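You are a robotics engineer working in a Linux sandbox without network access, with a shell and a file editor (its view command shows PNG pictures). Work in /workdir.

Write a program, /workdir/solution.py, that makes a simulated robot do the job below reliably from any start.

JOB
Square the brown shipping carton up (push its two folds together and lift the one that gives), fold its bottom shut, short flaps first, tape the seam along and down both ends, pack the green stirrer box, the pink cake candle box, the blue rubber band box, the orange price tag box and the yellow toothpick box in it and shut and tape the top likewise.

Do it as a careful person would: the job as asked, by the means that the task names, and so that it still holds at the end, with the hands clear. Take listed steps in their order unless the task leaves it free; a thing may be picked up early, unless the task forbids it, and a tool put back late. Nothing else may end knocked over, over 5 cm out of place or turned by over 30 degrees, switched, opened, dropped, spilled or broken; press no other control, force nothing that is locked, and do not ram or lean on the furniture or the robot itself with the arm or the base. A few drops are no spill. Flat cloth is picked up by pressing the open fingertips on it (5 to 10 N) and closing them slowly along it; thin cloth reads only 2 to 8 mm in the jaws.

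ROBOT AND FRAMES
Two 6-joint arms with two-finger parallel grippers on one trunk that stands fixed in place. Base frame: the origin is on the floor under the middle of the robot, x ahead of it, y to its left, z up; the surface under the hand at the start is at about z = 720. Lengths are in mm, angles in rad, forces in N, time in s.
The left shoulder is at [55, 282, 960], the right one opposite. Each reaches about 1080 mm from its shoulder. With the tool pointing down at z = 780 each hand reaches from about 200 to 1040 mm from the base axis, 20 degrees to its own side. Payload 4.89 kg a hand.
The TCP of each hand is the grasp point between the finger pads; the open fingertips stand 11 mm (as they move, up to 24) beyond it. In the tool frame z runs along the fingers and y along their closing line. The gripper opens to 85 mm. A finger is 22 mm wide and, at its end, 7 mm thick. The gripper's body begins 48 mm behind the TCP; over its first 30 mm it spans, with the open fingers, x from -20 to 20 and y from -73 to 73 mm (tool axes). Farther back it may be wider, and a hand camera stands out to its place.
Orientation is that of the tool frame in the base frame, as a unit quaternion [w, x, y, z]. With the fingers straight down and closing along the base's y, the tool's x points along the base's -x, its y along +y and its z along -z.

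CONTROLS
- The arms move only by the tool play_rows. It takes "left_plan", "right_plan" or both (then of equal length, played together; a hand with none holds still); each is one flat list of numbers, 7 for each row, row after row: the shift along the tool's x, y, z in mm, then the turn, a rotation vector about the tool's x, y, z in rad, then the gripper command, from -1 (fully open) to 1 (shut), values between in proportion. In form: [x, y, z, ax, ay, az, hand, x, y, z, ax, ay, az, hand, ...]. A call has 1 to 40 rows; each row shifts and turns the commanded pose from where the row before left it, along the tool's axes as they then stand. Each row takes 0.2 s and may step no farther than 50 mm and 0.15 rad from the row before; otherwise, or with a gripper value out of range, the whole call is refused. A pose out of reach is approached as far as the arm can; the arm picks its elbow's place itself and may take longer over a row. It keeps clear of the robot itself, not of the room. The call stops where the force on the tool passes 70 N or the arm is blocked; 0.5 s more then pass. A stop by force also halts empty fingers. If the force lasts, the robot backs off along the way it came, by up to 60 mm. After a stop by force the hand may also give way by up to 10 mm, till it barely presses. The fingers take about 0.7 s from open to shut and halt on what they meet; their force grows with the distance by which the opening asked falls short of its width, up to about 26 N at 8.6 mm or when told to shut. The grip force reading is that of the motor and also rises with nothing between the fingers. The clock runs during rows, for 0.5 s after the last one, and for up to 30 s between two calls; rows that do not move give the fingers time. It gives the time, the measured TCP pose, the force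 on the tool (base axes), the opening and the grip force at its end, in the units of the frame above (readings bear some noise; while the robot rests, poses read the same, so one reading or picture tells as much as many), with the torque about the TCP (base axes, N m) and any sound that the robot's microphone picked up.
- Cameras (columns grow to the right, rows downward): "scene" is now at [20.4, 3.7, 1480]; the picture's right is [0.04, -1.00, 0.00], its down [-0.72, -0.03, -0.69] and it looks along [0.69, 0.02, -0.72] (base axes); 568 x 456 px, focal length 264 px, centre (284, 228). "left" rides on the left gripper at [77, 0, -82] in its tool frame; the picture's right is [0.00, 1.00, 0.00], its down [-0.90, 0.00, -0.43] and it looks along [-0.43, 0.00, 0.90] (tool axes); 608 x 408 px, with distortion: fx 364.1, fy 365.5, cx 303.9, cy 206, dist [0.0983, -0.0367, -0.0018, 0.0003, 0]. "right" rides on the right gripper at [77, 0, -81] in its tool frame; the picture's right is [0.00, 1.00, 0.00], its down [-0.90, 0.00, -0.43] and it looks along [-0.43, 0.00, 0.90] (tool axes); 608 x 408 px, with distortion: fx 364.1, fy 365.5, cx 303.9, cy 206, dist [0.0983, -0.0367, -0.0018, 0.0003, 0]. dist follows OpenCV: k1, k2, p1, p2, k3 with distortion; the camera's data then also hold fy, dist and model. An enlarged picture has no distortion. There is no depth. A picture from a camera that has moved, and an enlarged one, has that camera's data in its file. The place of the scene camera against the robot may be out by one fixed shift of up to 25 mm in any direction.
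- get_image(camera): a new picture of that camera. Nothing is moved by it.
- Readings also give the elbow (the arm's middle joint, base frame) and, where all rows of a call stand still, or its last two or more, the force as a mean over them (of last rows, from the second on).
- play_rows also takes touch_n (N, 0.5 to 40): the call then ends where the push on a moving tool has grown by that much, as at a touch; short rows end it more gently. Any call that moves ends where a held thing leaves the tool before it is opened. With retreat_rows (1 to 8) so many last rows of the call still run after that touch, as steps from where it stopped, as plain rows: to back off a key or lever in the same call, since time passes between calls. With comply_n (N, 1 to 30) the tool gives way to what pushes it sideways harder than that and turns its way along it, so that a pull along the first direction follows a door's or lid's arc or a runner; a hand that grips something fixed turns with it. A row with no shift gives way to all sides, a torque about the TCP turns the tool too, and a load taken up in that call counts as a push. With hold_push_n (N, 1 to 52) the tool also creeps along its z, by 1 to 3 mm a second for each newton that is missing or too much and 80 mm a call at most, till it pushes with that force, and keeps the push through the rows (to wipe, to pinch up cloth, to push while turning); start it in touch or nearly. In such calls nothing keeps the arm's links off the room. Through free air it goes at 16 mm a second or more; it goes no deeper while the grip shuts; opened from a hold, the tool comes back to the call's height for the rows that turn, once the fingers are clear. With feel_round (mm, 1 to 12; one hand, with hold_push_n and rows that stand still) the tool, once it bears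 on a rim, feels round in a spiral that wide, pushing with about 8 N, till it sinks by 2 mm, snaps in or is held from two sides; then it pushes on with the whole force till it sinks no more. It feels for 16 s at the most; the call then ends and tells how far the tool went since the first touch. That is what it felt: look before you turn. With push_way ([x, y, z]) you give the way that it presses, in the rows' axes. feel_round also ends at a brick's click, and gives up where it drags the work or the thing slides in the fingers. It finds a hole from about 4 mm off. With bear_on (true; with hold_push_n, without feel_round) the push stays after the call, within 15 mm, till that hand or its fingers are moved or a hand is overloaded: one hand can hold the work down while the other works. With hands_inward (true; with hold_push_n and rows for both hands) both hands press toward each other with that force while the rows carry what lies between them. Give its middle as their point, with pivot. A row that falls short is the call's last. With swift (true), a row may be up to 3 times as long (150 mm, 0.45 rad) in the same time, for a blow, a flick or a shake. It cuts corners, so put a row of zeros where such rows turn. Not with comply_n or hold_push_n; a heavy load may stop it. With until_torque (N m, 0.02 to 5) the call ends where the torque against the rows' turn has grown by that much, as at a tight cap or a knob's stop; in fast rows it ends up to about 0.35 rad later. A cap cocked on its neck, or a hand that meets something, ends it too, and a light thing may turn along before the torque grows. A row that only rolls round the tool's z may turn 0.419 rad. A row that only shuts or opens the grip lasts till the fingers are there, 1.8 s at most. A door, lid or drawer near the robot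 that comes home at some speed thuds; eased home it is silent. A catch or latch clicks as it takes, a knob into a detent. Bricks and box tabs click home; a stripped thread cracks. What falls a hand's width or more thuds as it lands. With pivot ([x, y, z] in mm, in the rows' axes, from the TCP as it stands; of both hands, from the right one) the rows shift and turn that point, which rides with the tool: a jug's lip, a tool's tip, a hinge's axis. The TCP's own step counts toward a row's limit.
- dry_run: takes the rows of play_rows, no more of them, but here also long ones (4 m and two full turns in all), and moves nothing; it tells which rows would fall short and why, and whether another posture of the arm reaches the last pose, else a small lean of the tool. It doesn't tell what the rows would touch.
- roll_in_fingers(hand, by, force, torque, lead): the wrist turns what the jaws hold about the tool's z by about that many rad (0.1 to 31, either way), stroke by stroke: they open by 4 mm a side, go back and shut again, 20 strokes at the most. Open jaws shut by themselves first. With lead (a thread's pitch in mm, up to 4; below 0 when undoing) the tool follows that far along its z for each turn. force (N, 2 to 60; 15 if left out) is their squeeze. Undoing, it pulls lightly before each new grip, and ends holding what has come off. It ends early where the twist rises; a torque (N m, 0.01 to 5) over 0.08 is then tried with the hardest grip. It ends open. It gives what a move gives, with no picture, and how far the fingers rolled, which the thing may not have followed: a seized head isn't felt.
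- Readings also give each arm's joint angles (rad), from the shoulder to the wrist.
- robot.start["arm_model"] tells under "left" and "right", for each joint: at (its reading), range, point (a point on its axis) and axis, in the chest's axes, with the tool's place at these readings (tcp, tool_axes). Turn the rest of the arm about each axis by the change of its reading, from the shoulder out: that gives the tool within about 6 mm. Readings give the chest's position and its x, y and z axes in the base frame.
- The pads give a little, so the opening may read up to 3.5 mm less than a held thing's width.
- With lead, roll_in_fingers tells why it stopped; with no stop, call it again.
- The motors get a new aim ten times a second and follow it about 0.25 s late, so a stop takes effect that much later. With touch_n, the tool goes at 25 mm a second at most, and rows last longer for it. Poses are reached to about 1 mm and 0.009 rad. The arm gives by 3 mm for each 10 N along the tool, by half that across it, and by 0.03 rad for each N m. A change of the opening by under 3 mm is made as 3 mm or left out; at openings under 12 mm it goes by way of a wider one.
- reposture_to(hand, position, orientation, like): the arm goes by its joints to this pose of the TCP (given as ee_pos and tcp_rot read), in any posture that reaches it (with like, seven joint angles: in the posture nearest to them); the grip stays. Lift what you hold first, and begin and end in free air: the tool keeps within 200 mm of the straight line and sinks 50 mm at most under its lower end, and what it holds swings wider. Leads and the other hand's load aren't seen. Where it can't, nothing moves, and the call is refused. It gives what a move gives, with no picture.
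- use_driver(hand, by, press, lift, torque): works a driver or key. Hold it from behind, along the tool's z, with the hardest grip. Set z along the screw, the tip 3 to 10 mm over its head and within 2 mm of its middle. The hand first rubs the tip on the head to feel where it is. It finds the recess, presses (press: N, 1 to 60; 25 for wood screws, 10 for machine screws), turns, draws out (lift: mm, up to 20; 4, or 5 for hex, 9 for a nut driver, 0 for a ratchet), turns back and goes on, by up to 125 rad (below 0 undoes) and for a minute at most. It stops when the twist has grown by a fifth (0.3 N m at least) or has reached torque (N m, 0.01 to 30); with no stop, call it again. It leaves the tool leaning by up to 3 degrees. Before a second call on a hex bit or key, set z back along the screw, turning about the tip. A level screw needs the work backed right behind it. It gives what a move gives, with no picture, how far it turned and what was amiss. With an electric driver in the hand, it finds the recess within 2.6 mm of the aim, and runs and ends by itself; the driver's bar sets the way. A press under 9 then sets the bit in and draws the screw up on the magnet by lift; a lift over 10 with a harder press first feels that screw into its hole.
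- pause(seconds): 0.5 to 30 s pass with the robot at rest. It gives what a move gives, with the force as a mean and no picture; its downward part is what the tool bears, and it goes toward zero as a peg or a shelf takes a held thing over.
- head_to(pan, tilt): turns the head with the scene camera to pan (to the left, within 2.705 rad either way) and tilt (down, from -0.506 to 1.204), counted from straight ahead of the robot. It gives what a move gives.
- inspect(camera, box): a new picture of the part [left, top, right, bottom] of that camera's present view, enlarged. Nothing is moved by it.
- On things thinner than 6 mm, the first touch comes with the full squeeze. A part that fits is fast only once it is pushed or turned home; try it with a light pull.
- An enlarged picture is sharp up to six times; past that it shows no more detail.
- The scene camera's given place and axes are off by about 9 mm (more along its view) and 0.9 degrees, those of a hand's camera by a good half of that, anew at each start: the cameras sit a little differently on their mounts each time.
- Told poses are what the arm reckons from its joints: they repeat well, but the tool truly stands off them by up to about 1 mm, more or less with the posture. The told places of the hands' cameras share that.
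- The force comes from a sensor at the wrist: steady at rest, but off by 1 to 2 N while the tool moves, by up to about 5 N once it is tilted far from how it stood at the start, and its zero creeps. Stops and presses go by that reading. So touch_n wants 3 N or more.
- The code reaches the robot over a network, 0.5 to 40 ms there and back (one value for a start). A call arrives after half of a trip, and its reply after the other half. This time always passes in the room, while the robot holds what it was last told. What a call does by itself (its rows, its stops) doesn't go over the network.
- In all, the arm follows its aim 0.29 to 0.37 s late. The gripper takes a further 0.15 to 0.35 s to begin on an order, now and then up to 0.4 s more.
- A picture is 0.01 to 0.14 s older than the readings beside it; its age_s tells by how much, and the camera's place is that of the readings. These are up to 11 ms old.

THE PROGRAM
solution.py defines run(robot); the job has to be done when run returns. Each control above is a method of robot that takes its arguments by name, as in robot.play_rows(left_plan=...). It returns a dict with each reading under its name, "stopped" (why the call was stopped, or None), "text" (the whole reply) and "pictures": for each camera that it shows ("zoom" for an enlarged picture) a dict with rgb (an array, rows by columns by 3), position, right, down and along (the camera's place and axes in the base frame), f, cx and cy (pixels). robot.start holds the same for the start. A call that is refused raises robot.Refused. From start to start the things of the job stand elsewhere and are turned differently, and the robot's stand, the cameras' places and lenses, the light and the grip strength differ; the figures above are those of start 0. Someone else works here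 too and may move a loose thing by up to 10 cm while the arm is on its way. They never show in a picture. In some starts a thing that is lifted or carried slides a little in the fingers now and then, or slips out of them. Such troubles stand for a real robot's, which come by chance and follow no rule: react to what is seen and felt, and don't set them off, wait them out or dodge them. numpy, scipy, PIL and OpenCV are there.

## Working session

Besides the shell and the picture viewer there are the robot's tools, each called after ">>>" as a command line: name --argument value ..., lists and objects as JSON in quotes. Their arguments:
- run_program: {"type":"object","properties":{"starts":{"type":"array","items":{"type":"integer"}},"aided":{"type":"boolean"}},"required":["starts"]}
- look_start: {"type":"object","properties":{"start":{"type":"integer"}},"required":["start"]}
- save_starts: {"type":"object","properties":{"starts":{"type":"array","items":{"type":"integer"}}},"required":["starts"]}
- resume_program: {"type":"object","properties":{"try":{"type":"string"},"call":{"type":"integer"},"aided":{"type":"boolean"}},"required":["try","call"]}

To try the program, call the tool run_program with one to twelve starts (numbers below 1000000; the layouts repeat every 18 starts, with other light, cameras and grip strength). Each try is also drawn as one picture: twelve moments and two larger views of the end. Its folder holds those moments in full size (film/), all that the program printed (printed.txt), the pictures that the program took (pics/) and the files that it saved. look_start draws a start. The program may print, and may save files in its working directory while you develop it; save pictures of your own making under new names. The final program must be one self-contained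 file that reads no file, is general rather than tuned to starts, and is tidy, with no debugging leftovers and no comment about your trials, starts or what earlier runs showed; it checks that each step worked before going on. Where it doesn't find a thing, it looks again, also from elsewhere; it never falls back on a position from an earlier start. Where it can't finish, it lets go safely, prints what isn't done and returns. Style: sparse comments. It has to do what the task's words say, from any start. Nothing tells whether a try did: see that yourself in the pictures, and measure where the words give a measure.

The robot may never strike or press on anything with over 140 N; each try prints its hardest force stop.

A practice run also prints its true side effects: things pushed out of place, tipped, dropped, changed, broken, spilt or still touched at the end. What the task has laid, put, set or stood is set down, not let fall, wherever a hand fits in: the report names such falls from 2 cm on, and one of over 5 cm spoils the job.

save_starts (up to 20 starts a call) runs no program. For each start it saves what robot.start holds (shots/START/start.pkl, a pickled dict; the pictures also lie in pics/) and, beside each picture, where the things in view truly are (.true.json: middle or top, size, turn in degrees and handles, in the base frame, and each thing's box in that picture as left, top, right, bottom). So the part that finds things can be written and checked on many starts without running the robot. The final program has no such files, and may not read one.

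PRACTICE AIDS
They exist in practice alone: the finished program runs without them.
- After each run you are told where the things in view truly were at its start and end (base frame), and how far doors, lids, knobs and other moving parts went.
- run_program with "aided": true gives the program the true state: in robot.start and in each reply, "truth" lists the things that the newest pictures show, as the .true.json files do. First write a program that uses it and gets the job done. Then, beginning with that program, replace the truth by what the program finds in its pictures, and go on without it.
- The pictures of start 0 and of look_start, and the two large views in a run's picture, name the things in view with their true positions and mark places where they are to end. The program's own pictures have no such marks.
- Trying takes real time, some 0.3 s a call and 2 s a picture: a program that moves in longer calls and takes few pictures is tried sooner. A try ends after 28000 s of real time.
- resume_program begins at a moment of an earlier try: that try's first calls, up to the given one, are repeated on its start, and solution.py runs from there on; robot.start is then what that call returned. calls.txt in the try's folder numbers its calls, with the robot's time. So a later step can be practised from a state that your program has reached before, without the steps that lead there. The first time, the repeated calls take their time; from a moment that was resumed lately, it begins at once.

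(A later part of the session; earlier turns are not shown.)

View /workdir/runs/027_start0/film.png

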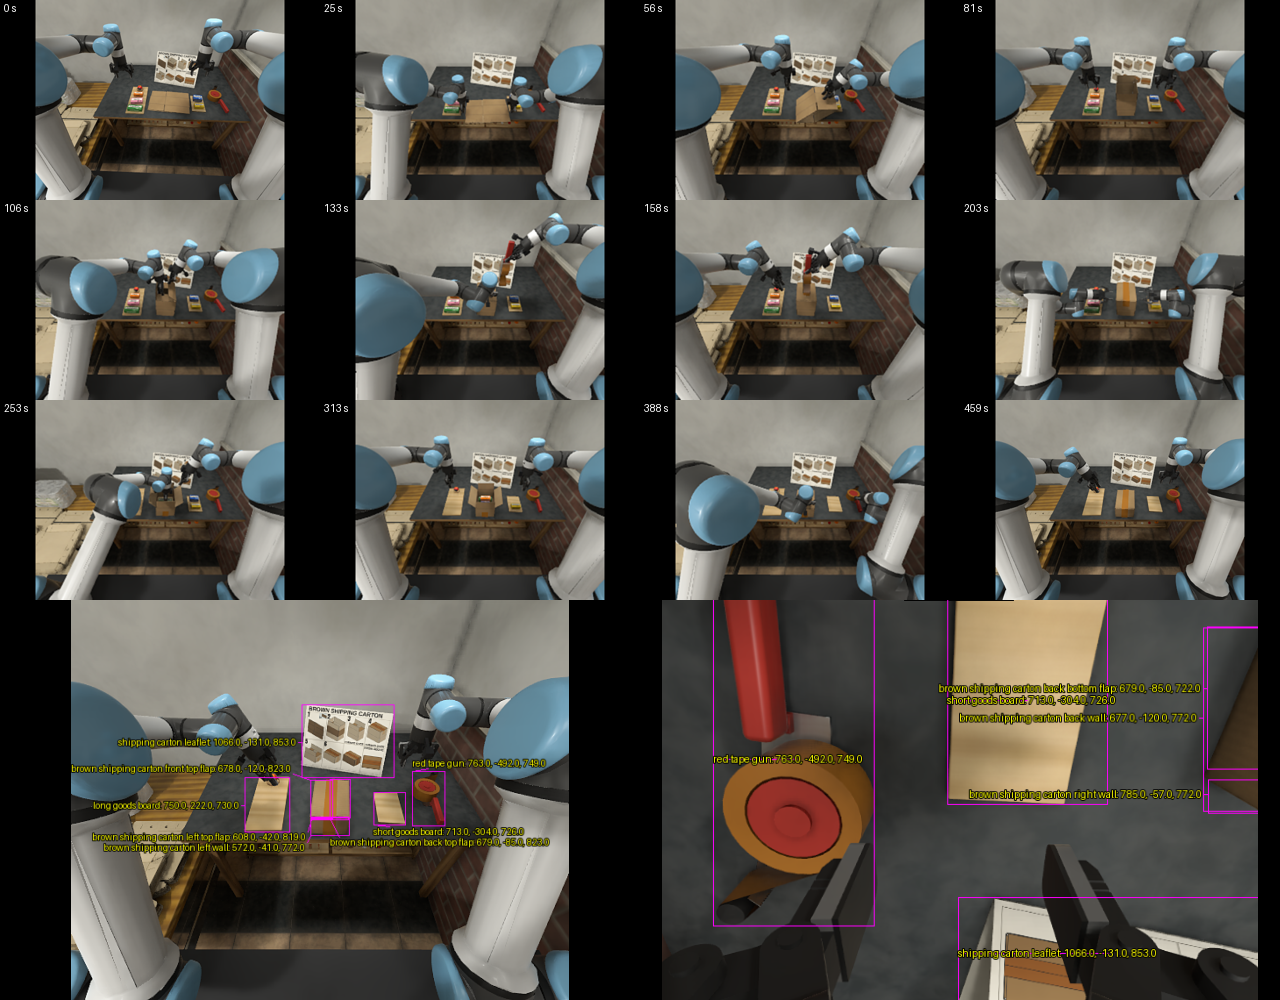

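```bash
cd /workdir && for s in 4 15; do echo == $s; grep -v '^ *$' runs/027_start$s/printed.txt | grep -E "flat|rest|tumbled|box|down|gap 4|gap 5|sag|taped|Trouble|left flap|gathered|(green|pink|blue|orange|yellow) \|" | grep -v roll | cut -c1-125; done; grep -v '^ *$' runs/027_start4/printed.txt | tail -16 | cut -c1-150
```

```text
== 4
8 flat [-134.4    8.     0. ] -3.0
18 flat [-1.8  0.1  0. ] -1.0
60 rest | in [668, -136, 833] y-91; lw 86
74 tumbled | in [736, -118, 886] y-180; lw 90
77 box [ 736. -118.  841.] 0.0 735.0 -118
114 left flap [-0.2  0.1 17.1] [ 1.3 -1.2  8.7] | in [744, -120, 886] y178; rbf 90; bbf 90; fbf 90; lbf 90; lw 87
130 sag 1.4386437574092035
181 taped | in [744, -116, 886] y178; fbf 90; rbf 90; lbf 90; bbf 90; lw 87
187 gun down [ 2.4 -0.3  2.5]
207 tumbled | in [779, -119, 825] y-91; rbf 90; bbf 90; fbf 90; lbf 90
218 tumbled | in [730, -118, 728] y-3; fbf 90; bbf 90; lw 87
237 green gap 43.9
244 green down [-0.7 -0.2  0. ] [-0.2 -0.8  1.4]
248 green | in [729, -118, 728] y-3; green  [764, -120, 742] y-93 t8; btf -46; ftf -47; lw 87; bbf 90
254 pink gap 49.2
264 pink down [-0.4 -0.1  0.5] [ 0.4 -0.7  0.5]
269 pink | in [724, -120, 728] y-3; pink c [690, -116, 740] y-93 t0; btf -46; ftf -47; lw 87; bbf 90
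275 blue gap 51.2
283 blue down [ 0.9  0.1 20.5] [0.4 0.5 2.8]
287 blue | in [729, -120, 728] y-3; blue r [729, -118, 771] y-93 t4; btf -45; ftf -47; bbf 90
301 orange down [ 1.2 -0.6 30.9] [ 0.5 -0.4  4.9]
307 orange | in [729, -120, 728] y-3; orange [783, -121, 778] y-90 t88; btf -45; ftf -47; bbf 90
313 yellow gap 41.2
319 yellow down [ 0.8 -0.1 26.6] [ 1.1 -0.1  5.4]
326 yellow | in [729, -120, 728] y-3; yellow [649, -115, 742] y-91 t180; btf -45; ftf -47; bbf 90
326 box [ 729.  -120.   772.8] -3.0 735.0 -118
338 gathered | in [729, -120, 728] y-3; btf -10; ftf -10; lw 87; bbf 90; fbf 90
377 left flap [-0.6  1.  17.3] [ 0.2 -1.8  9.2] | in [724, -119, 728] y-5; ltf 90; lw 87; ftf 90; btf 90; lbf 90; rtf 90; fbf
394 sag -2.1307690009421965
    j.gather(box); j.shut(e.box(720+SHUT_END),e.flap()); j.take_gun(); j.tape(e.box(720+SHUT_END)); j.put_gun()
== 15
10 flat [-127.7    2.7    0. ] -6.0
20 flat [-1.8  0.1  0. ] -1.0
63 rest | in [585, -137, 833] y-91; lw 86
76 tumbled | in [689, -118, 886] y-180; lw 90
79 box [ 689. -118.  841.] 0.0 688.0 -118
118 left flap [ 0.8  2.5 14.4] [ 0.6 -1.   9. ] | in [698, -120, 886] y179; rbf 90; bbf 90; fbf 89; lbf 90; lw 87
134 sag 1.0403100217464183
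181 taped | in [690, -118, 886] y179; fbf 89; lbf 90; rbf 90; bbf 89; lw 90
188 gun down [ 1.6 -0.2 -0.9]
208 tumbled | in [733, -119, 828] y-91; rbf 90; bbf 89; fbf 89
220 tumbled | in [688, -119, 729] y0; fbf 89; bbf 89
241 green gap 44.1
248 green down [-0.7  1.   1.1] [ 0.  -0.1  0.9]
253 green | in [687, -117, 729] y0; green  [724, -116, 743] y-90 t1; btf -47; ftf -48; lw 90; bbf 89
259 pink gap 48.8
268 pink down [ 0.8 -0.2 -0.2] [0.4 0.1 0.8]
274 pink | in [686, -117, 729] y0; pink c [649, -116, 741] y-90 t1; btf -47; ftf -48; lw 90; bbf 89
280 blue gap 51.1
288 blue down [ 0.9  1.2 21.9] [1.6 0.3 3.5]
294 blue | in [677, -117, 729] y0; blue r [691, -116, 754] y-90 t40; ftf -48; btf -47; bbf 89
306 orange down [ 0.  -0.7  9.7] [-0.9 -0.5 -1.8]
311 orange | in [682, -116, 729] y-1; orange [725, -116, 777] y-90 t17; ftf -48; btf -47; bbf 89
318 yellow gap 41.3
325 yellow down [-0.7 -1.1 -3.5] [0.3 0.4 1.2]
331 yellow | in [683, -116, 729] y-1; yellow [645, -117, 769] y-90 t1; ftf -48; btf -47; fbf 89
331 box [ 683.  -116.   772.8] -1.0 688.0 -118
343 gathered | in [683, -117, 729] y0; btf -11; ftf -11; lw 90; bbf 89
384 left flap [-1.9  2.4 14.8] [ 0.4 -0.5  8.7] | in [683, -115, 728] y-2; ltf 90; lw 90; btf 90; ftf 90; lbf 90; rtf 90; bbf
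399 sag 0.23215237486447005
448 taped | in [683, -115, 728] y-2; ftf 90; ltf 90; btf 90; fbf 90; lw 90
456 gun down [ 0.   0.1 -1.9]
401   roll 120 45 off 4.6 push 4.5 gap 23.1 [121.4  -0.4  40. ] [-2.5 -0.4 17.8]
405   roll 96 65 off 5.0 push -0.9 gap 24.1 [110.7   1.1  57.6] [-8.1  0.3 17.6]
406   roll 96 65 off 6.7 push -0.4 gap 24.4 [111.    1.7  57. ] [-7.2  0.6 17.7]
407   roll 96 65 off 8.4 push 1.0 gap 24.4 [110.6   1.5  55.3] [-5.9  0.2 17.7]
408   roll 96 65 off 10.0 push 0.8 gap 24.4 [111.    0.2  53.2] [-6.   0.4 17.8]
408   roll 96 65 off 11.7 push 1.6 gap 24.4 [111.2   0.4  51.1] [-5.3 -0.1 17.7]
409   roll 96 65 off 13.4 push 1.2 gap 24.4 [110.7   0.6  50.2] [-5.1 -0.1 17.5]
Traceback (most recent call last):
  File "solution.py", line 646, in run
    j.gather(box); j.shut(e.box(720+SHUT_END),e.flap()); j.take_gun(); j.tape(e.box(720+SHUT_END)); j.put_gun()
                                                                       ~~~~~~^^^^^^^^^^^^^^^^^^^^^
  File "solution.py", line 496, in tape
    down = roll([(far - x, top, 8, 9) for x in (16, 45, 75, 105, 135)], V(0, -1), 0.42, 5)
  File "solution.py", line 483, in roll
    raise Trouble('the roller does not bear on the carton')
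<run_path>.Trouble: the roller does not bear on the carton
```

```bash
cd /workdir; ls; ls dev runs; wc -l dev/*.py
```

```text
dev
pics
runs
shots
solution.py
start0
dev:
base.py
cam.py
check.py
core.py
e.py
e_flaps.py
e_flip.py
e_sq.py
fake.py
job.py
kin.py
l.sh
last.sh
main.py
mont.py
off.py
truth.py
x1.py

runs:
002_start0
003_start0
004_start0
005_start0
006_start0
007_start0
008_start0
009_start0
010_start0
010_start18
011_start0
011_start13
012_start0
013_start13
014_start0
015_start0
016_start0
016_start4
017_start0
017_start4
018_start0
018_start4
019_start0
019_start4
020_start0
021_start0
022_start0
023_start0
024_start0
024_start15
024_start9
025_start0
025_start15
025_start4
026_start0
026_start15
026_start4
027_start0
027_start15
027_start4
   72 dev/base.py
   32 dev/cam.py
   27 dev/check.py
  166 dev/core.py
   37 dev/e.py
  122 dev/e_flaps.py
   95 dev/e_flip.py
   63 dev/e_sq.py
   57 dev/fake.py
  382 dev/job.py
   36 dev/kin.py
   37 dev/main.py
   12 dev/mont.py
    5 dev/off.py
   64 dev/truth.py
   23 dev/x1.py
 1230 total
```

```bash
cd /workdir; cat dev/core.py
```

```text
import re

import cv2
import numpy as np
from scipy.optimize import least_squares, minimize
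from scipy.spatial.transform import Rotation

HANDS = ('left', 'right')
SIDE = {'left': 1, 'right': -1}
DOWN = np.diag([-1., 1., -1.])
OPEN, SHUT = 85., 0.


class Trouble(Exception):
    pass


def V(*a):
    return np.array(a, float)


def Rx(deg):
    return Rotation.from_euler('x', deg, degrees=True).as_matrix()


def Ry(deg):
    return Rotation.from_euler('y', deg, degrees=True).as_matrix()


def Rz(deg):
    return Rotation.from_euler('z', deg, degrees=True).as_matrix()


def sin(deg):
    return np.sin(np.radians(deg))


def cos(deg):
    return np.cos(np.radians(deg))


def wrap(deg, period=180):
    return (deg + period / 2) % period - period / 2


UP = V(0, 0, 1)


def reach(gap):
    """How far the fingertips stand beyond the TCP at this opening."""
    return 23.7 - 57.15 * (0.9936 - np.sqrt(1 - (gap / 114.3 - 0.113) ** 2))


def tip_at(point, R, gap, x=0., y=0.):
    """The pose that puts the point (x, y) of the fingertips' plane on the given point."""
    return point - R @ V(x, y, reach(gap)), R, gap


def flat_side(hand, lean=0.):
    """Fingers down, closing along x, camera outward, leaning outward."""
    return Rx(-SIDE[hand] * lean) @ Rz(-90 * SIDE[hand]) @ DOWN


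def looking_at(point, R, distance):
    """The pose with these axes whose camera looks at the point."""
    return point - R @ (V(77, 0, -82) + distance * V(-0.43, 0, 0.9)), R


def shifted(pose, by):
    return (pose[0] + by,) + tuple(pose[1:])


class Arms:
    """Straight-line moves of both hands. A pose is (position, axes, opening)."""

    def __init__(self, robot):
        self.robot = robot
        self.now = robot.start if 'left_ee_pos' in robot.start else robot.pause(seconds=0.5)
        self.aim = {h: self.pose(h) + (min(self.gap(h), OPEN),) for h in HANDS}

    def pose(self, hand):
        w, x, y, z = self.now[hand + '_tcp_rot']
        return V(*self.now[hand + '_ee_pos']), Rotation.from_quat([x, y, z, w]).as_matrix()

    def force(self, hand):
        return V(*self.now[hand + '_contact_force'])

    def gap(self, hand):
        return self.now[hand + '_finger_gap']

    def lag(self, hand):
        return self.pose(hand)[0] - self.aim[hand][0]

    def rest(self, seconds=0.5):
        self.now = self.robot.pause(seconds=seconds)

    def play(self, paths, **options):
        """Plays one pose a row; returns why it stopped, or None."""
        count, first = len(next(iter(paths.values()))), 0
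        while first < count:
            plans, last = {}, min(count, first + 40)
            for hand, path in paths.items():
                (p, R, _), rows = self.aim[hand], []
                for p1, R1, gap in path[first:last]:
                    rows += [*R.T @ (p1 - p), *Rotation.from_matrix(R.T @ R1).as_rotvec(), 1 - 2 * gap / OPEN]
                    p, R = p1, R1
                plans[hand + '_plan'] = [round(float(v), 5) for v in rows]
                self.aim[hand] = path[last - 1]
            self.now = self.robot.play_rows(**plans, **options)
            why = self.now['stopped']
            if why:
                row = re.search(r'row (\d+)', why)
                self.row = first + (int(row.group(1)) if row else 1) - 1
                for hand in HANDS:
                    gap = paths[hand][min(self.row, count - 1)][2] if hand in paths else self.aim[hand][2]
                    self.aim[hand] = self.pose(hand) + (gap,)
                return why
            first = last

    def rows(self, ways, step, turn):
        at = {h: self.aim[h] for h in ways}
        paths = {h: [] for h in ways}
        for i in range(max(map(len, ways.values()))):
            goal = {h: (tuple(w[min(i, len(w) - 1)]) + at[h][len(w[min(i, len(w) - 1)]):]) for h, w in ways.items()}
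            spin = {h: Rotation.from_matrix(at[h][1].T @ goal[h][1]).as_rotvec() for h in ways}
            n = max(max(np.linalg.norm(goal[h][0] - at[h][0]) / step, np.linalg.norm(spin[h]) / turn) for h in ways)
            n = max(1, int(np.ceil(n)))
            for h in ways:
                paths[h] += [(at[h][0] + (goal[h][0] - at[h][0]) * k / n,
                              at[h][1] @ Rotation.from_rotvec(spin[h] * k / n).as_matrix(), goal[h][2])
                             for k in range(1, n + 1)]
            at = goal
        return paths

    def move(self, left=None, right=None, step=45., turn=0.14, touch=None):
        """Goes through the poses (a short tuple keeps the rest). With touch, returns whether it touched."""
        ways = {h: w if isinstance(w, list) else [w] for h, w in zip(HANDS, (left, right)) if w is not None}
        paths = self.rows(ways, step, turn)
        for _ in range(6):
            why = self.play(paths, **({'touch_n': touch} if touch else {}))
            if not why:
                break
            if 'left the tool' in why:
                paths = self.rows({h: path[self.row:] or path[-1:] for h, path in paths.items()}, 48, 0.145)
            elif touch and 'as much as was asked' in why:
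                return True
            else:
                raise Trouble(why)
        for hand in ways:
            if np.linalg.norm(self.lag(hand)) > 25:
                self.aim[hand] = self.pose(hand) + self.aim[hand][2:]
                raise Trouble('the %s hand fell short of its aim' % hand)
        return False

    def go(self, hand, way, **options):
        return self.move(**{hand: way}, **options)

    def by(self, hand, shift):
        return (self.aim[hand][0] + shift,)

    def grip(self, hand, gap):
        self.play({hand: [self.aim[hand][:2] + (gap,)]})

    def settle(self, **poses):
        """Takes up the arms' give, so that loaded hands truly stand at these poses."""
        self.move(**{h: shifted(p, -np.clip(self.lag(h), -8, 8)) for h, p in poses.items()}, step=4)
```

```bash
cd /workdir; cat dev/job.py
```

```text
# The carton: half length and width to the middle of the card, which is 2 * SKIN thick.
HALF_X, HALF_Y, SKIN, FLAP = 106.75, 71.75, 1.75, 70.
SHORT_HINGE, LONG_HINGE = 47., 51.  # from the middle of the walls
OPEN_END, SHUT_END = LONG_HINGE + FLAP, LONG_HINGE + SKIN

FOOT = 90.

GOODS = {'green': (118, 45, 30), 'pink': (100, 50, 26), 'blue': (75, 52, 34),
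         'orange': (82, 40, 28), 'yellow': (75, 42, 30)}

# The gun's frame: x along the handle toward the roller, z up as it lies.
ROLLER, ROLLER_R = V(141.5, -49, 0), 12.
GUN_GRIP, GUN_AXES = V(-50, -18, 2), Ry(-45) @ DOWN


class Frame:
    def __init__(self, origin, yaw):
        self.o, self.yaw, self.R = V(*origin), yaw, Rz(yaw)

    def __call__(self, x, y, z=0.):
        return self.o + self.R @ V(x, y, z)

    def local(self, point):
        return self.R.T @ (point - self.o)


def on_flap(angle, radius, lean=0.):
    """(inward, up) from the hinge of a fingertip that pushes a flap's outer face; 0 degrees is upright."""
    if angle >= -lean:
        return V(radius * sin(angle) - SKIN * cos(angle), radius * cos(angle) + SKIN * sin(angle))
    return on_flap(angle, FLAP, -angle) + (FLAP - radius) * V(sin(lean), -cos(lean))


def arc(start, end, step=8.):
    return np.linspace(start, end, int(np.ceil(abs(end - start) / step)) + 1)[1:]


class Job:
    def __init__(self, robot):
        self.arms = Arms(robot)
        self.eyes = Eyes(robot, self.arms)
        self.table = 720.

    def park(self, *hands):
        """Fingers down beside the carton: the way between postures that lie half a turn apart."""
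        self.arms.move(**{h: (V(self.edge + 90, self.lane + SIDE[h] * 240, self.table + 260), DOWN) for h in hands or HANDS})

    # ---- squaring up

    def slide_flat(self, flat, goal):
        a = self.arms
        grip = lambda f, z: tip_at(f(0, 0, z), f.R @ DOWN, OPEN)
        a.move(right=[grip(flat, 120), grip(flat, 22)])
        if not a.move(right=grip(flat, 2), step=5, touch=4):
            raise Trouble('the flat carton is not under the hand')
        z = a.aim['right'][0][2] - reach(OPEN) - self.table - 5
        a.move(right=[grip(flat, z), grip(goal, z)], step=14, turn=0.04)
        a.move(right=grip(goal, 60))

    def square(self, flat):
        a = self.arms

        def fold(hand, y, z, lean):
            x, gap = (-4, 44.) if hand == 'left' else (-32, SHUT)
            return tip_at(flat(x, y, z), flat.R @ flat_side(hand, lean), gap, -11)

        a.move(left=[fold('left', 179, 90, 2), fold('left', 179, 18, 2)],
               right=[fold('right', -183, 90, -1), fold('right', -183, 18, -1)])
        a.move(left=fold('left', 179, -4, 2), step=4, touch=3)
        floor = a.pose('left')[0][2] - fold('left', 179, 0.5, 2)[0][2]
        log('floor', floor)
        a.move(left=fold('left', 179, floor + 3.5, 2), right=fold('right', -183, floor + 1.2, -1), step=8)

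        def opened(angle):
            """The hands at the two folds, with the left wall pair standing at this angle."""
            foot = V(np.interp(angle, [0, 20, 80], [-35, -35, FOOT]), 3.5)
            high, low = foot + 210 * V(cos(angle), sin(angle)), foot - V(140, 0)
            span = np.linalg.norm(high - low)
            press = max(5., span - 328) / 2
            high = high + (low - high) / span * press
            lean = np.interp(angle, [0, 30, 100], [-1, -1, 42])
            lift = 1.2 + 22 * max(0., sin(lean))
            slack = 3.5 * sin(angle) - min(press, np.interp(angle, [40, 90], [12, 1])) + lift * max(0., -cos(angle))
            return fold('left', high[0], floor + high[1], 2), fold('right', low[0] - slack, floor + lift, lean)

        a.move(*opened(0), step=3)
        log('push', a.force('left'), a.force('right'))
        for angles in (arc(0, 12, 2), arc(12, 40, 4), arc(40, 100, 5)):
            a.move(*map(list, zip(*map(opened, angles))), step=20)
            log('opened', angles[-1], a.force('left'), a.force('right'), note(self))

        def on_top(angle, above):
            point = flat(-4, FOOT + 210 * cos(angle) - 62, floor + 3.5 + 210 * sin(angle) + above)
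            return tip_at(point, flat.R @ flat_side('right', 32), 44., 11)

        a.move(right=[fold('right', -112, 60, 30), fold('right', -120, 240, 22), on_top(100, 40), on_top(100, 14)])
        log('alone', a.force('left'), note(self))
        if not a.move(right=on_top(100, -8), step=3, touch=3):
            raise Trouble('the carton did not stand up')
        top = (a.aim['right'][0] - on_top(100, 0)[0])[2]
        a.move(right=on_top(100, top - 3), step=3)
        log('top', top, a.force('left'), a.force('right'), note(self))
        a.move(left=[a.by('left', V(0, 15, 5)), a.by('left', V(0, 70, 40))], step=20)
        log('right alone', a.force('right'), note(self))
        bent = lambda angle: on_top(angle, top - np.interp(angle, [100, 125], [3, 1]))
        a.move(right=[bent(t) for t in arc(100, 116, 4)])
        log('over', a.force('right'), note(self))
        a.move(right=[bent(t) for t in arc(116, 134, 4)])
        log('over', a.force('right'), note(self))
        a.rest(8)
        a.move(right=[bent(t) for t in arc(134, 86, 4)])
        log('back', a.force('right'), note(self))
        a.move(right=[on_top(84, 10), on_top(84, 50)], step=10)
        self.park()
        log('rest', note(self))
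        return Frame(flat(0, FOOT - 55, HALF_X + SKIN), flat.yaw)

    # ---- turning over

    def tumble(self, start, goal, below, ahead, roll=-45):
        """Takes the carton between both hands and turns it by a quarter, its near end going up."""
        a = self.arms

        def palms(frame, roll, half):
            poses = []
            for s in (1, -1):
                out, up = V(0, s, 0), Ry(roll) @ UP
                z, x = -cos(30) * out - sin(30) * up, -sin(30) * out + cos(30) * up
                poses.append(tip_at(frame(0, s * half), frame.R @ np.array([x, np.cross(z, x), z]).T, 50., 11))
            return poses

        def both(*poses, **options):
            a.move(*map(list, zip(*poses)), **options)

        raised = lambda f, z: Frame(f.o + z * UP, f.yaw)
        hold = HALF_Y + SKIN - 4
        both(palms(raised(start, 110), roll / 2, 120), palms(start, roll, 100))
        both(palms(start, roll, hold), step=6)
        log('squeeze', a.force('left'), a.force('right'))
        way = []
        for t in np.r_[0, arc(0, 90, 7.5)]:
            o = start.o + (goal.o - start.o) * t / 90
            o[2] = self.table + below * cos(t) + ahead * sin(t) + 8
            way.append(palms(Frame(o, start.yaw + (goal.yaw - start.yaw) * t / 90), t + roll, hold))
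        both(*way, step=30)
        log('turned', a.force('left'), a.force('right'))
        both(palms(raised(goal, -0.5), 90 + roll, hold), step=3)
        both(palms(goal, 90 + roll, 85), step=6)
        both(palms(raised(goal, 100), 10, 120))
        log('tumbled', note(self))

    # ---- flaps

    def spread(self, box):
        """Bends the long flaps outward, which makes room for the hands' cameras."""
        a = self.arms

        def inside(angle, radius=50., clear=0.):
            out, up = on_flap(angle, radius) - V(clear, 0)
            return [tip_at(box(0, SIDE[h] * (HALF_Y + out), LONG_HINGE + up), box.R @ flat_side(h, 22), SHUT, 11)
                    for h in HANDS]

        def both(*poses, **options):
            a.move(*map(list, zip(*poses)), **options)

        both(inside(0, 130, 0), inside(0, 90, 16), inside(0, 50, 16))
        both(*map(inside, arc(0, 100)), step=15)
        log('spread', a.force('left'), a.force('right'), note(self))
        both(*map(inside, arc(100, 40, 10)), inside(15, 130))
        log('spread', note(self))

    def gather(self, box):
        """Brings the spread long flaps upright again."""
        a = self.arms

        def outside(angle, clear=0.):
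            inward, up = on_flap(angle, 58) - V(clear, 0)
            return [tip_at(box(0, SIDE[h] * (HALF_Y - inward), LONG_HINGE + up), box.R @ flat_side(h, 3), SHUT, -11)
                    for h in HANDS]

        def both(*poses, **options):
            a.move(*map(list, zip(*poses)), **options)

        both([shifted(p, 90 * UP) for p in outside(-65, 12)], outside(-65, 12))
        both(*map(outside, arc(-65, 6)), step=12)
        log('gather', a.force('left'), a.force('right'), note(self))
        a.rest(4)
        both(*map(outside, arc(6, -45, 10)), [shifted(p, 80 * UP) for p in outside(-45, 12)])
        log('gathered', note(self))

    def shut(self, box, long_start):
        """Folds the short flaps, then the long ones; ends with the left hand holding both long flaps down."""
        a = self.arms

        def near(angle, radius=62., clear=0.):
            inward, up = on_flap(angle, radius) - V(clear, 0)
            return tip_at(box(inward - HALF_X, 34, SHORT_HINGE + up), box.R @ flat_side('left', 12), OPEN, 11, -OPEN / 2)

        def far(angle, radius=44., clear=0.):
            inward, up = on_flap(angle, radius) - V(clear, 0)
            return tip_at(box(HALF_X - inward, -40, SHORT_HINGE + up), box.R @ flat_side('right', 12), SHUT, 11, 6.5)

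        def backing(angle, radius=48., clear=0.):
            inward, up = on_flap(angle, radius) - V(clear, 0)
            return tip_at(box(inward - HALF_X, -5, SHORT_HINGE + up), box.R @ Ry(-42) @ DOWN, 54., -11)

        a.move(left=[shifted(backing(0, 90, 50), V(0, 120, 0)), backing(0, 60, 40), backing(0, 48, 16)],
               right=[shifted(far(0, 100), V(-40, -160, 0)), shifted(far(0, 50, 20), V(0, -100, 0)), far(0, 44, 20)])
        log('ready', note(self))
        a.move(left=[backing(t) for t in np.r_[0, arc(0, 48)]], right=[far(t) for t in np.r_[0, arc(0, 48)]], step=10)
        log('half', a.force('left'), a.force('right'), note(self))
        a.move(right=[far(t) for t in arc(48, 94)], step=15)
        log('far', a.force('left'), a.force('right'), note(self))
        a.move(left=[backing(t) for t in arc(48, 8, 10)] + [backing(0, 110, 20), near(0, 125, 10), near(0, 52, 10)])
        log('again', a.force('left'), a.force('right'), note(self))
        a.move(left=[near(t, np.interp(t, [0, 48], [52, 62])) for t in arc(0, 90, 7)], step=15)
        log('near', a.force('left'), a.force('right'), note(self))
        a.move(right=[far(94, 44), shifted(far(90), V(0, -5, 95))], left=shifted(near(90), -3.5 * UP))
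        log('short', a.force('left'), a.lag('left'), note(self))

        def right_flap(angle, press):
            """The fingers' end bears on the flap's top edge, which keeps the carton from sliding away."""
            lean = np.clip(33 - angle, 22, 55)
            radius = np.interp(angle, [50, 90], [FLAP, 50])
            touch = min(11, (FLAP - radius) / sin(angle + lean)) if angle + lean < 90 else -11
            off = SKIN + touch * cos(angle + lean)
            inward, up = radius * sin(angle) - off * cos(angle), radius * cos(angle) + off * sin(angle)
            R = box.R @ flat_side('right', lean)
            return tip_at(box(30, inward - HALF_Y, LONG_HINGE + up) + press * R[:, 2], R, SHUT)

        start = right_flap(long_start, -30)
        a.move(right=[(V(*start[0][:2], box.o[2] + OPEN_END + 70), start[1]), start, right_flap(long_start, -8)])
        a.move(right=right_flap(long_start, 3.5), step=3)
        log('edge', a.force('left'), a.force('right'), note(self))
        for angles in (arc(long_start, 20, 5), arc(20, 50, 6), arc(50, 90, 6)):
            a.move(right=[right_flap(t, 3.5) for t in angles], step=15)
            log('right flap', a.force('left'), a.force('right'), note(self))
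        a.move(right=a.by('right', -3.5 * UP), step=3)
        log('right flap', a.force('left'), a.force('right'), note(self))

        def left_flap(angle, clear=0.):
            inward, up = on_flap(angle, np.interp(angle, [20, 80], [58, 45])) - V(clear, 0)
            return tip_at(box(-80, HALF_Y - inward, LONG_HINGE + up), box.R @ Ry(-30) @ DOWN, 54., 11, 27)

        start = left_flap(long_start, 14)
        a.move(left=[a.by('left', V(0, 8, 100)), (V(*start[0][:2], box.o[2] + OPEN_END + 45), *start[1:]), start])
        free = a.force('left')
        a.move(left=[left_flap(t) for t in arc(long_start, 40)], step=15)
        log('left half', a.force('left'), a.force('right'), note(self))
        a.move(left=[left_flap(t) for t in arc(40, 90)] + [shifted(left_flap(90), -6 * UP)], step=15)
        a.move(right=a.by('right', V(0, -50, 70)))
        self.bear('left', free, 17)
        log('left flap', a.force('left'), a.lag('left'), note(self))
        self.eyes.check_shut()

    # ---- the tape gun

    def take_gun(self):
        a = self.arms
        a.move(right=looking_at(self.short(75, -140), Rz(-20) @ DOWN, 330) + (OPEN,))
        gun = self.eyes.gun()
        yaw = max(gun.yaw - 15, min(gun.yaw, -7))
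        p, R = gun(*GUN_GRIP), Rz(yaw) @ GUN_AXES
        a.move(right=[(p + V(20, 50, 105), R, 60.), (p + V(-10, 0, 50),)])
        a.move(right=(p,), step=20)
        a.grip('right', SHUT)
        log('gun', a.gap('right'), a.force('right'))
        upright = V(self.edge + 170, self.lane - 130, self.table + 420), Ry(85) @ Rx(90) @ GUN_AXES
        self.gun_way = [(p, R), (p + V(0, 0, 50), R), (p + V(20, 60, 95), R), upright]
        a.move(right=self.gun_way[1:])

    def put_gun(self):
        a = self.arms
        p = self.gun_way[0][0]
        a.move(right=self.gun_way[:0:-1] + [(p + 18 * UP,)])
        a.move(right=(p - 6 * UP,), step=3, touch=4)
        log('gun down', a.aim['right'][0] - p)
        a.grip('right', 60.)
        a.move(right=[(p + V(-10, 0, 50),), (p + V(20, 50, 105),), (p + V(20, 150, 200), DOWN)])

    def bear(self, hand, free, force):
        """Presses down with this force."""
        a = self.arms
        for _ in range(6):
            missing = force - (a.force(hand) - free)[2]
            if abs(missing) < 2:
                return
            a.go(hand, a.by(hand, -np.clip(missing / 2.4, -4, 4) * UP), step=4)

    def tape(self, box):
        """One strip, drawn toward the robot: up the far end, along the seam and down the near end."""
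        a = self.arms
        end, top, low = HALF_X + SKIN + ROLLER_R, SHUT_END + ROLLER_R, SHUT_END - 58
        sag = 2.

        def gun(x, z, lean):
            axes = box.R @ Ry(90 - lean) @ Rx(90)
            return box(x, 0, z) + axes @ (GUN_GRIP - ROLLER), axes @ Ry(-sag) @ GUN_AXES, SHUT

        def roller():
            p, R = a.pose('right')
            return box.local(p + R @ (Ry(-sag) @ GUN_AXES).T @ (ROLLER - GUN_GRIP))

        def roll(stations, into, give, off):
            """Runs the roller through (x, z, lean, force); off is how far the aim lies inside the face."""
            for i, (x, z, lean, force) in enumerate(stations):
                for _ in range(6):
                    a.move(right=gun(*V(x, z) + off * into, lean), step=7)
                    push = -(box.R.T @ (a.force('right') - free))[[0, 2]] @ into
                    log('  roll %.0f %.0f off %.1f push %.1f gap %.1f' % (x, z, off, push, a.gap('right')), roller(), a.force('left'))
                    off += give * np.clip(force - push, -4, 4)
                    if i or abs(force - push) < 1.5:
                        break
                else:
                    raise Trouble('the roller does not bear on the carton')
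            return off

        shown = gun(-20, top + 9, 5)
        a.move(right=[shifted(shown, V(20, 0, 40)), shown])
        sag += np.degrees(self.eyes.roller(box, roller()) / 191.5)
        log('sag', sag)
        a.move(right=[gun(0, top + 25, 5), gun(end + 14, top + 25, 5), gun(end + 14, low, 5)])
        free = a.force('right')
        off = roll([(end, z, 5, 5.5) for z in (low, low + 18, low + 36, low + 50)], V(-1, 0), 1.4, 7)
        far = roller()[0] - ROLLER_R + 2.5
        inside = end - off - far
        a.move(right=[gun(far - 8 + (inside + 8) * cos(t), SHUT_END + 6 * sin(t), 5) for t in (0, 22, 45, 68, 90)], step=4)
        down = roll([(far - x, top, 8, 9) for x in (16, 45, 75, 105, 135)], V(0, -1), 0.42, 5)
        a.move(left=[a.by('left', V(-15, 0, 40)), (box(-60, 170, SHUT_END + 90), box.R @ flat_side('left', 25))])
        down = roll([(far - x, top, t, f) for x, t, f in ((145, 12, 8.5), (165, 24, 8), (185, 36, 7), (205, 48, 6.5))], V(0, -1), 0.45, down)
        hold = lambda z: tip_at(box(35, 40, SHUT_END + z), box.R @ flat_side('left', 25), 54., 11)
        a.move(left=[hold(50), hold(10)])
        unloaded = a.force('left')
        a.move(left=hold(-3), step=4)
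        self.bear('left', unloaded, 16)
        near = far - 2 * (HALF_X + SKIN)
        a.move(right=[gun(near - 10, top - down, 48), gun(near - 20, top - down - 2, 48), gun(near - 20, SHUT_END - 6, 48)], step=5)
        free = a.force('right')
        roll([(near - ROLLER_R, z, 48, 5.5) for z in (SHUT_END - 7, low + 36, low + 18, low)], V(1, 0), 1.1, 4)
        a.move(right=[gun(near - 26, low, 48), gun(near - 38, low + 12, 36), gun(near - 38, SHUT_END - 10, 22), gun(near - 35, top + 45, 5)], step=25)
        a.move(left=[a.by('left', V(0, 10, 30)), a.by('left', V(-40, 170, 100))])
        a.move(right=self.gun_way[-1])
        log('taped', note(self))
        look(self, 'scene')

    # ---- packing

    def pack(self, box):
        floor = -SHUT_END + 4 * SKIN + 0.5
        for name, hand, enter, sweep, x, z in (('green', 'left', 38, None, 38, floor), ('pink', 'left', -30, 14, -38, floor),
                                               ('blue', 'right', 0, -13, 0, floor - 4), ('orange', 'left', 36, None, 36, floor + 30),
                                               ('yellow', 'right', -36, None, -36, floor + 30)):
            self.pack_one(box, name, hand, enter, sweep, x, z)

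    def pack_one(self, box, name, hand, enter, sweep, x, z):
        a = self.arms
        length, width, height = GOODS[name]
        high = box.o[2] + OPEN_END + 45
        board = self.long if hand == 'left' else self.short
        a.go(hand, (V(*board.o[:2], high + 40), flat_side(hand)))
        thing = self.eyes.thing(name, hand)
        R = Rz(wrap(thing.yaw + 90 - 30 * SIDE[hand]) + 30 * SIDE[hand]) @ flat_side(hand)
        bite = height / 2 - 17
        p = tip_at(thing(0, 0, bite), R, width)[0]
        a.go(hand, [(p + 110 * UP, R, width + 24.), (p + 40 * UP,)])
        a.go(hand, (p,), step=15)
        a.grip(hand, SHUT)
        log(name, 'gap', a.gap(hand))
        place = lambda x, above: tip_at(box(x, 0, z + height / 2 + bite + above), box.R @ flat_side(hand), width)[:2]
        over = V(*place(min(enter, 0), 0)[0][:2], high), place(0, 0)[1]
        a.go(hand, [(V(*p[:2], high),), over])
        a.go(hand, place(enter, 14), step=25)
        if sweep is not None:
            a.go(hand, [place(enter, 7), place(sweep, 7), place(x, 7)], step=8)
        a.go(hand, place(x, -10), step=3, touch=3)
        log(name, 'down', a.aim[hand][0] - place(x, 0)[0], a.force(hand))
        a.grip(hand, width + 9.)
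        a.go(hand, [a.by(hand, 30 * UP), over], step=30)
        a.go(hand, (box(-20, SIDE[hand] * 250, OPEN_END + 80),))
        log(name, note(self, name))
```

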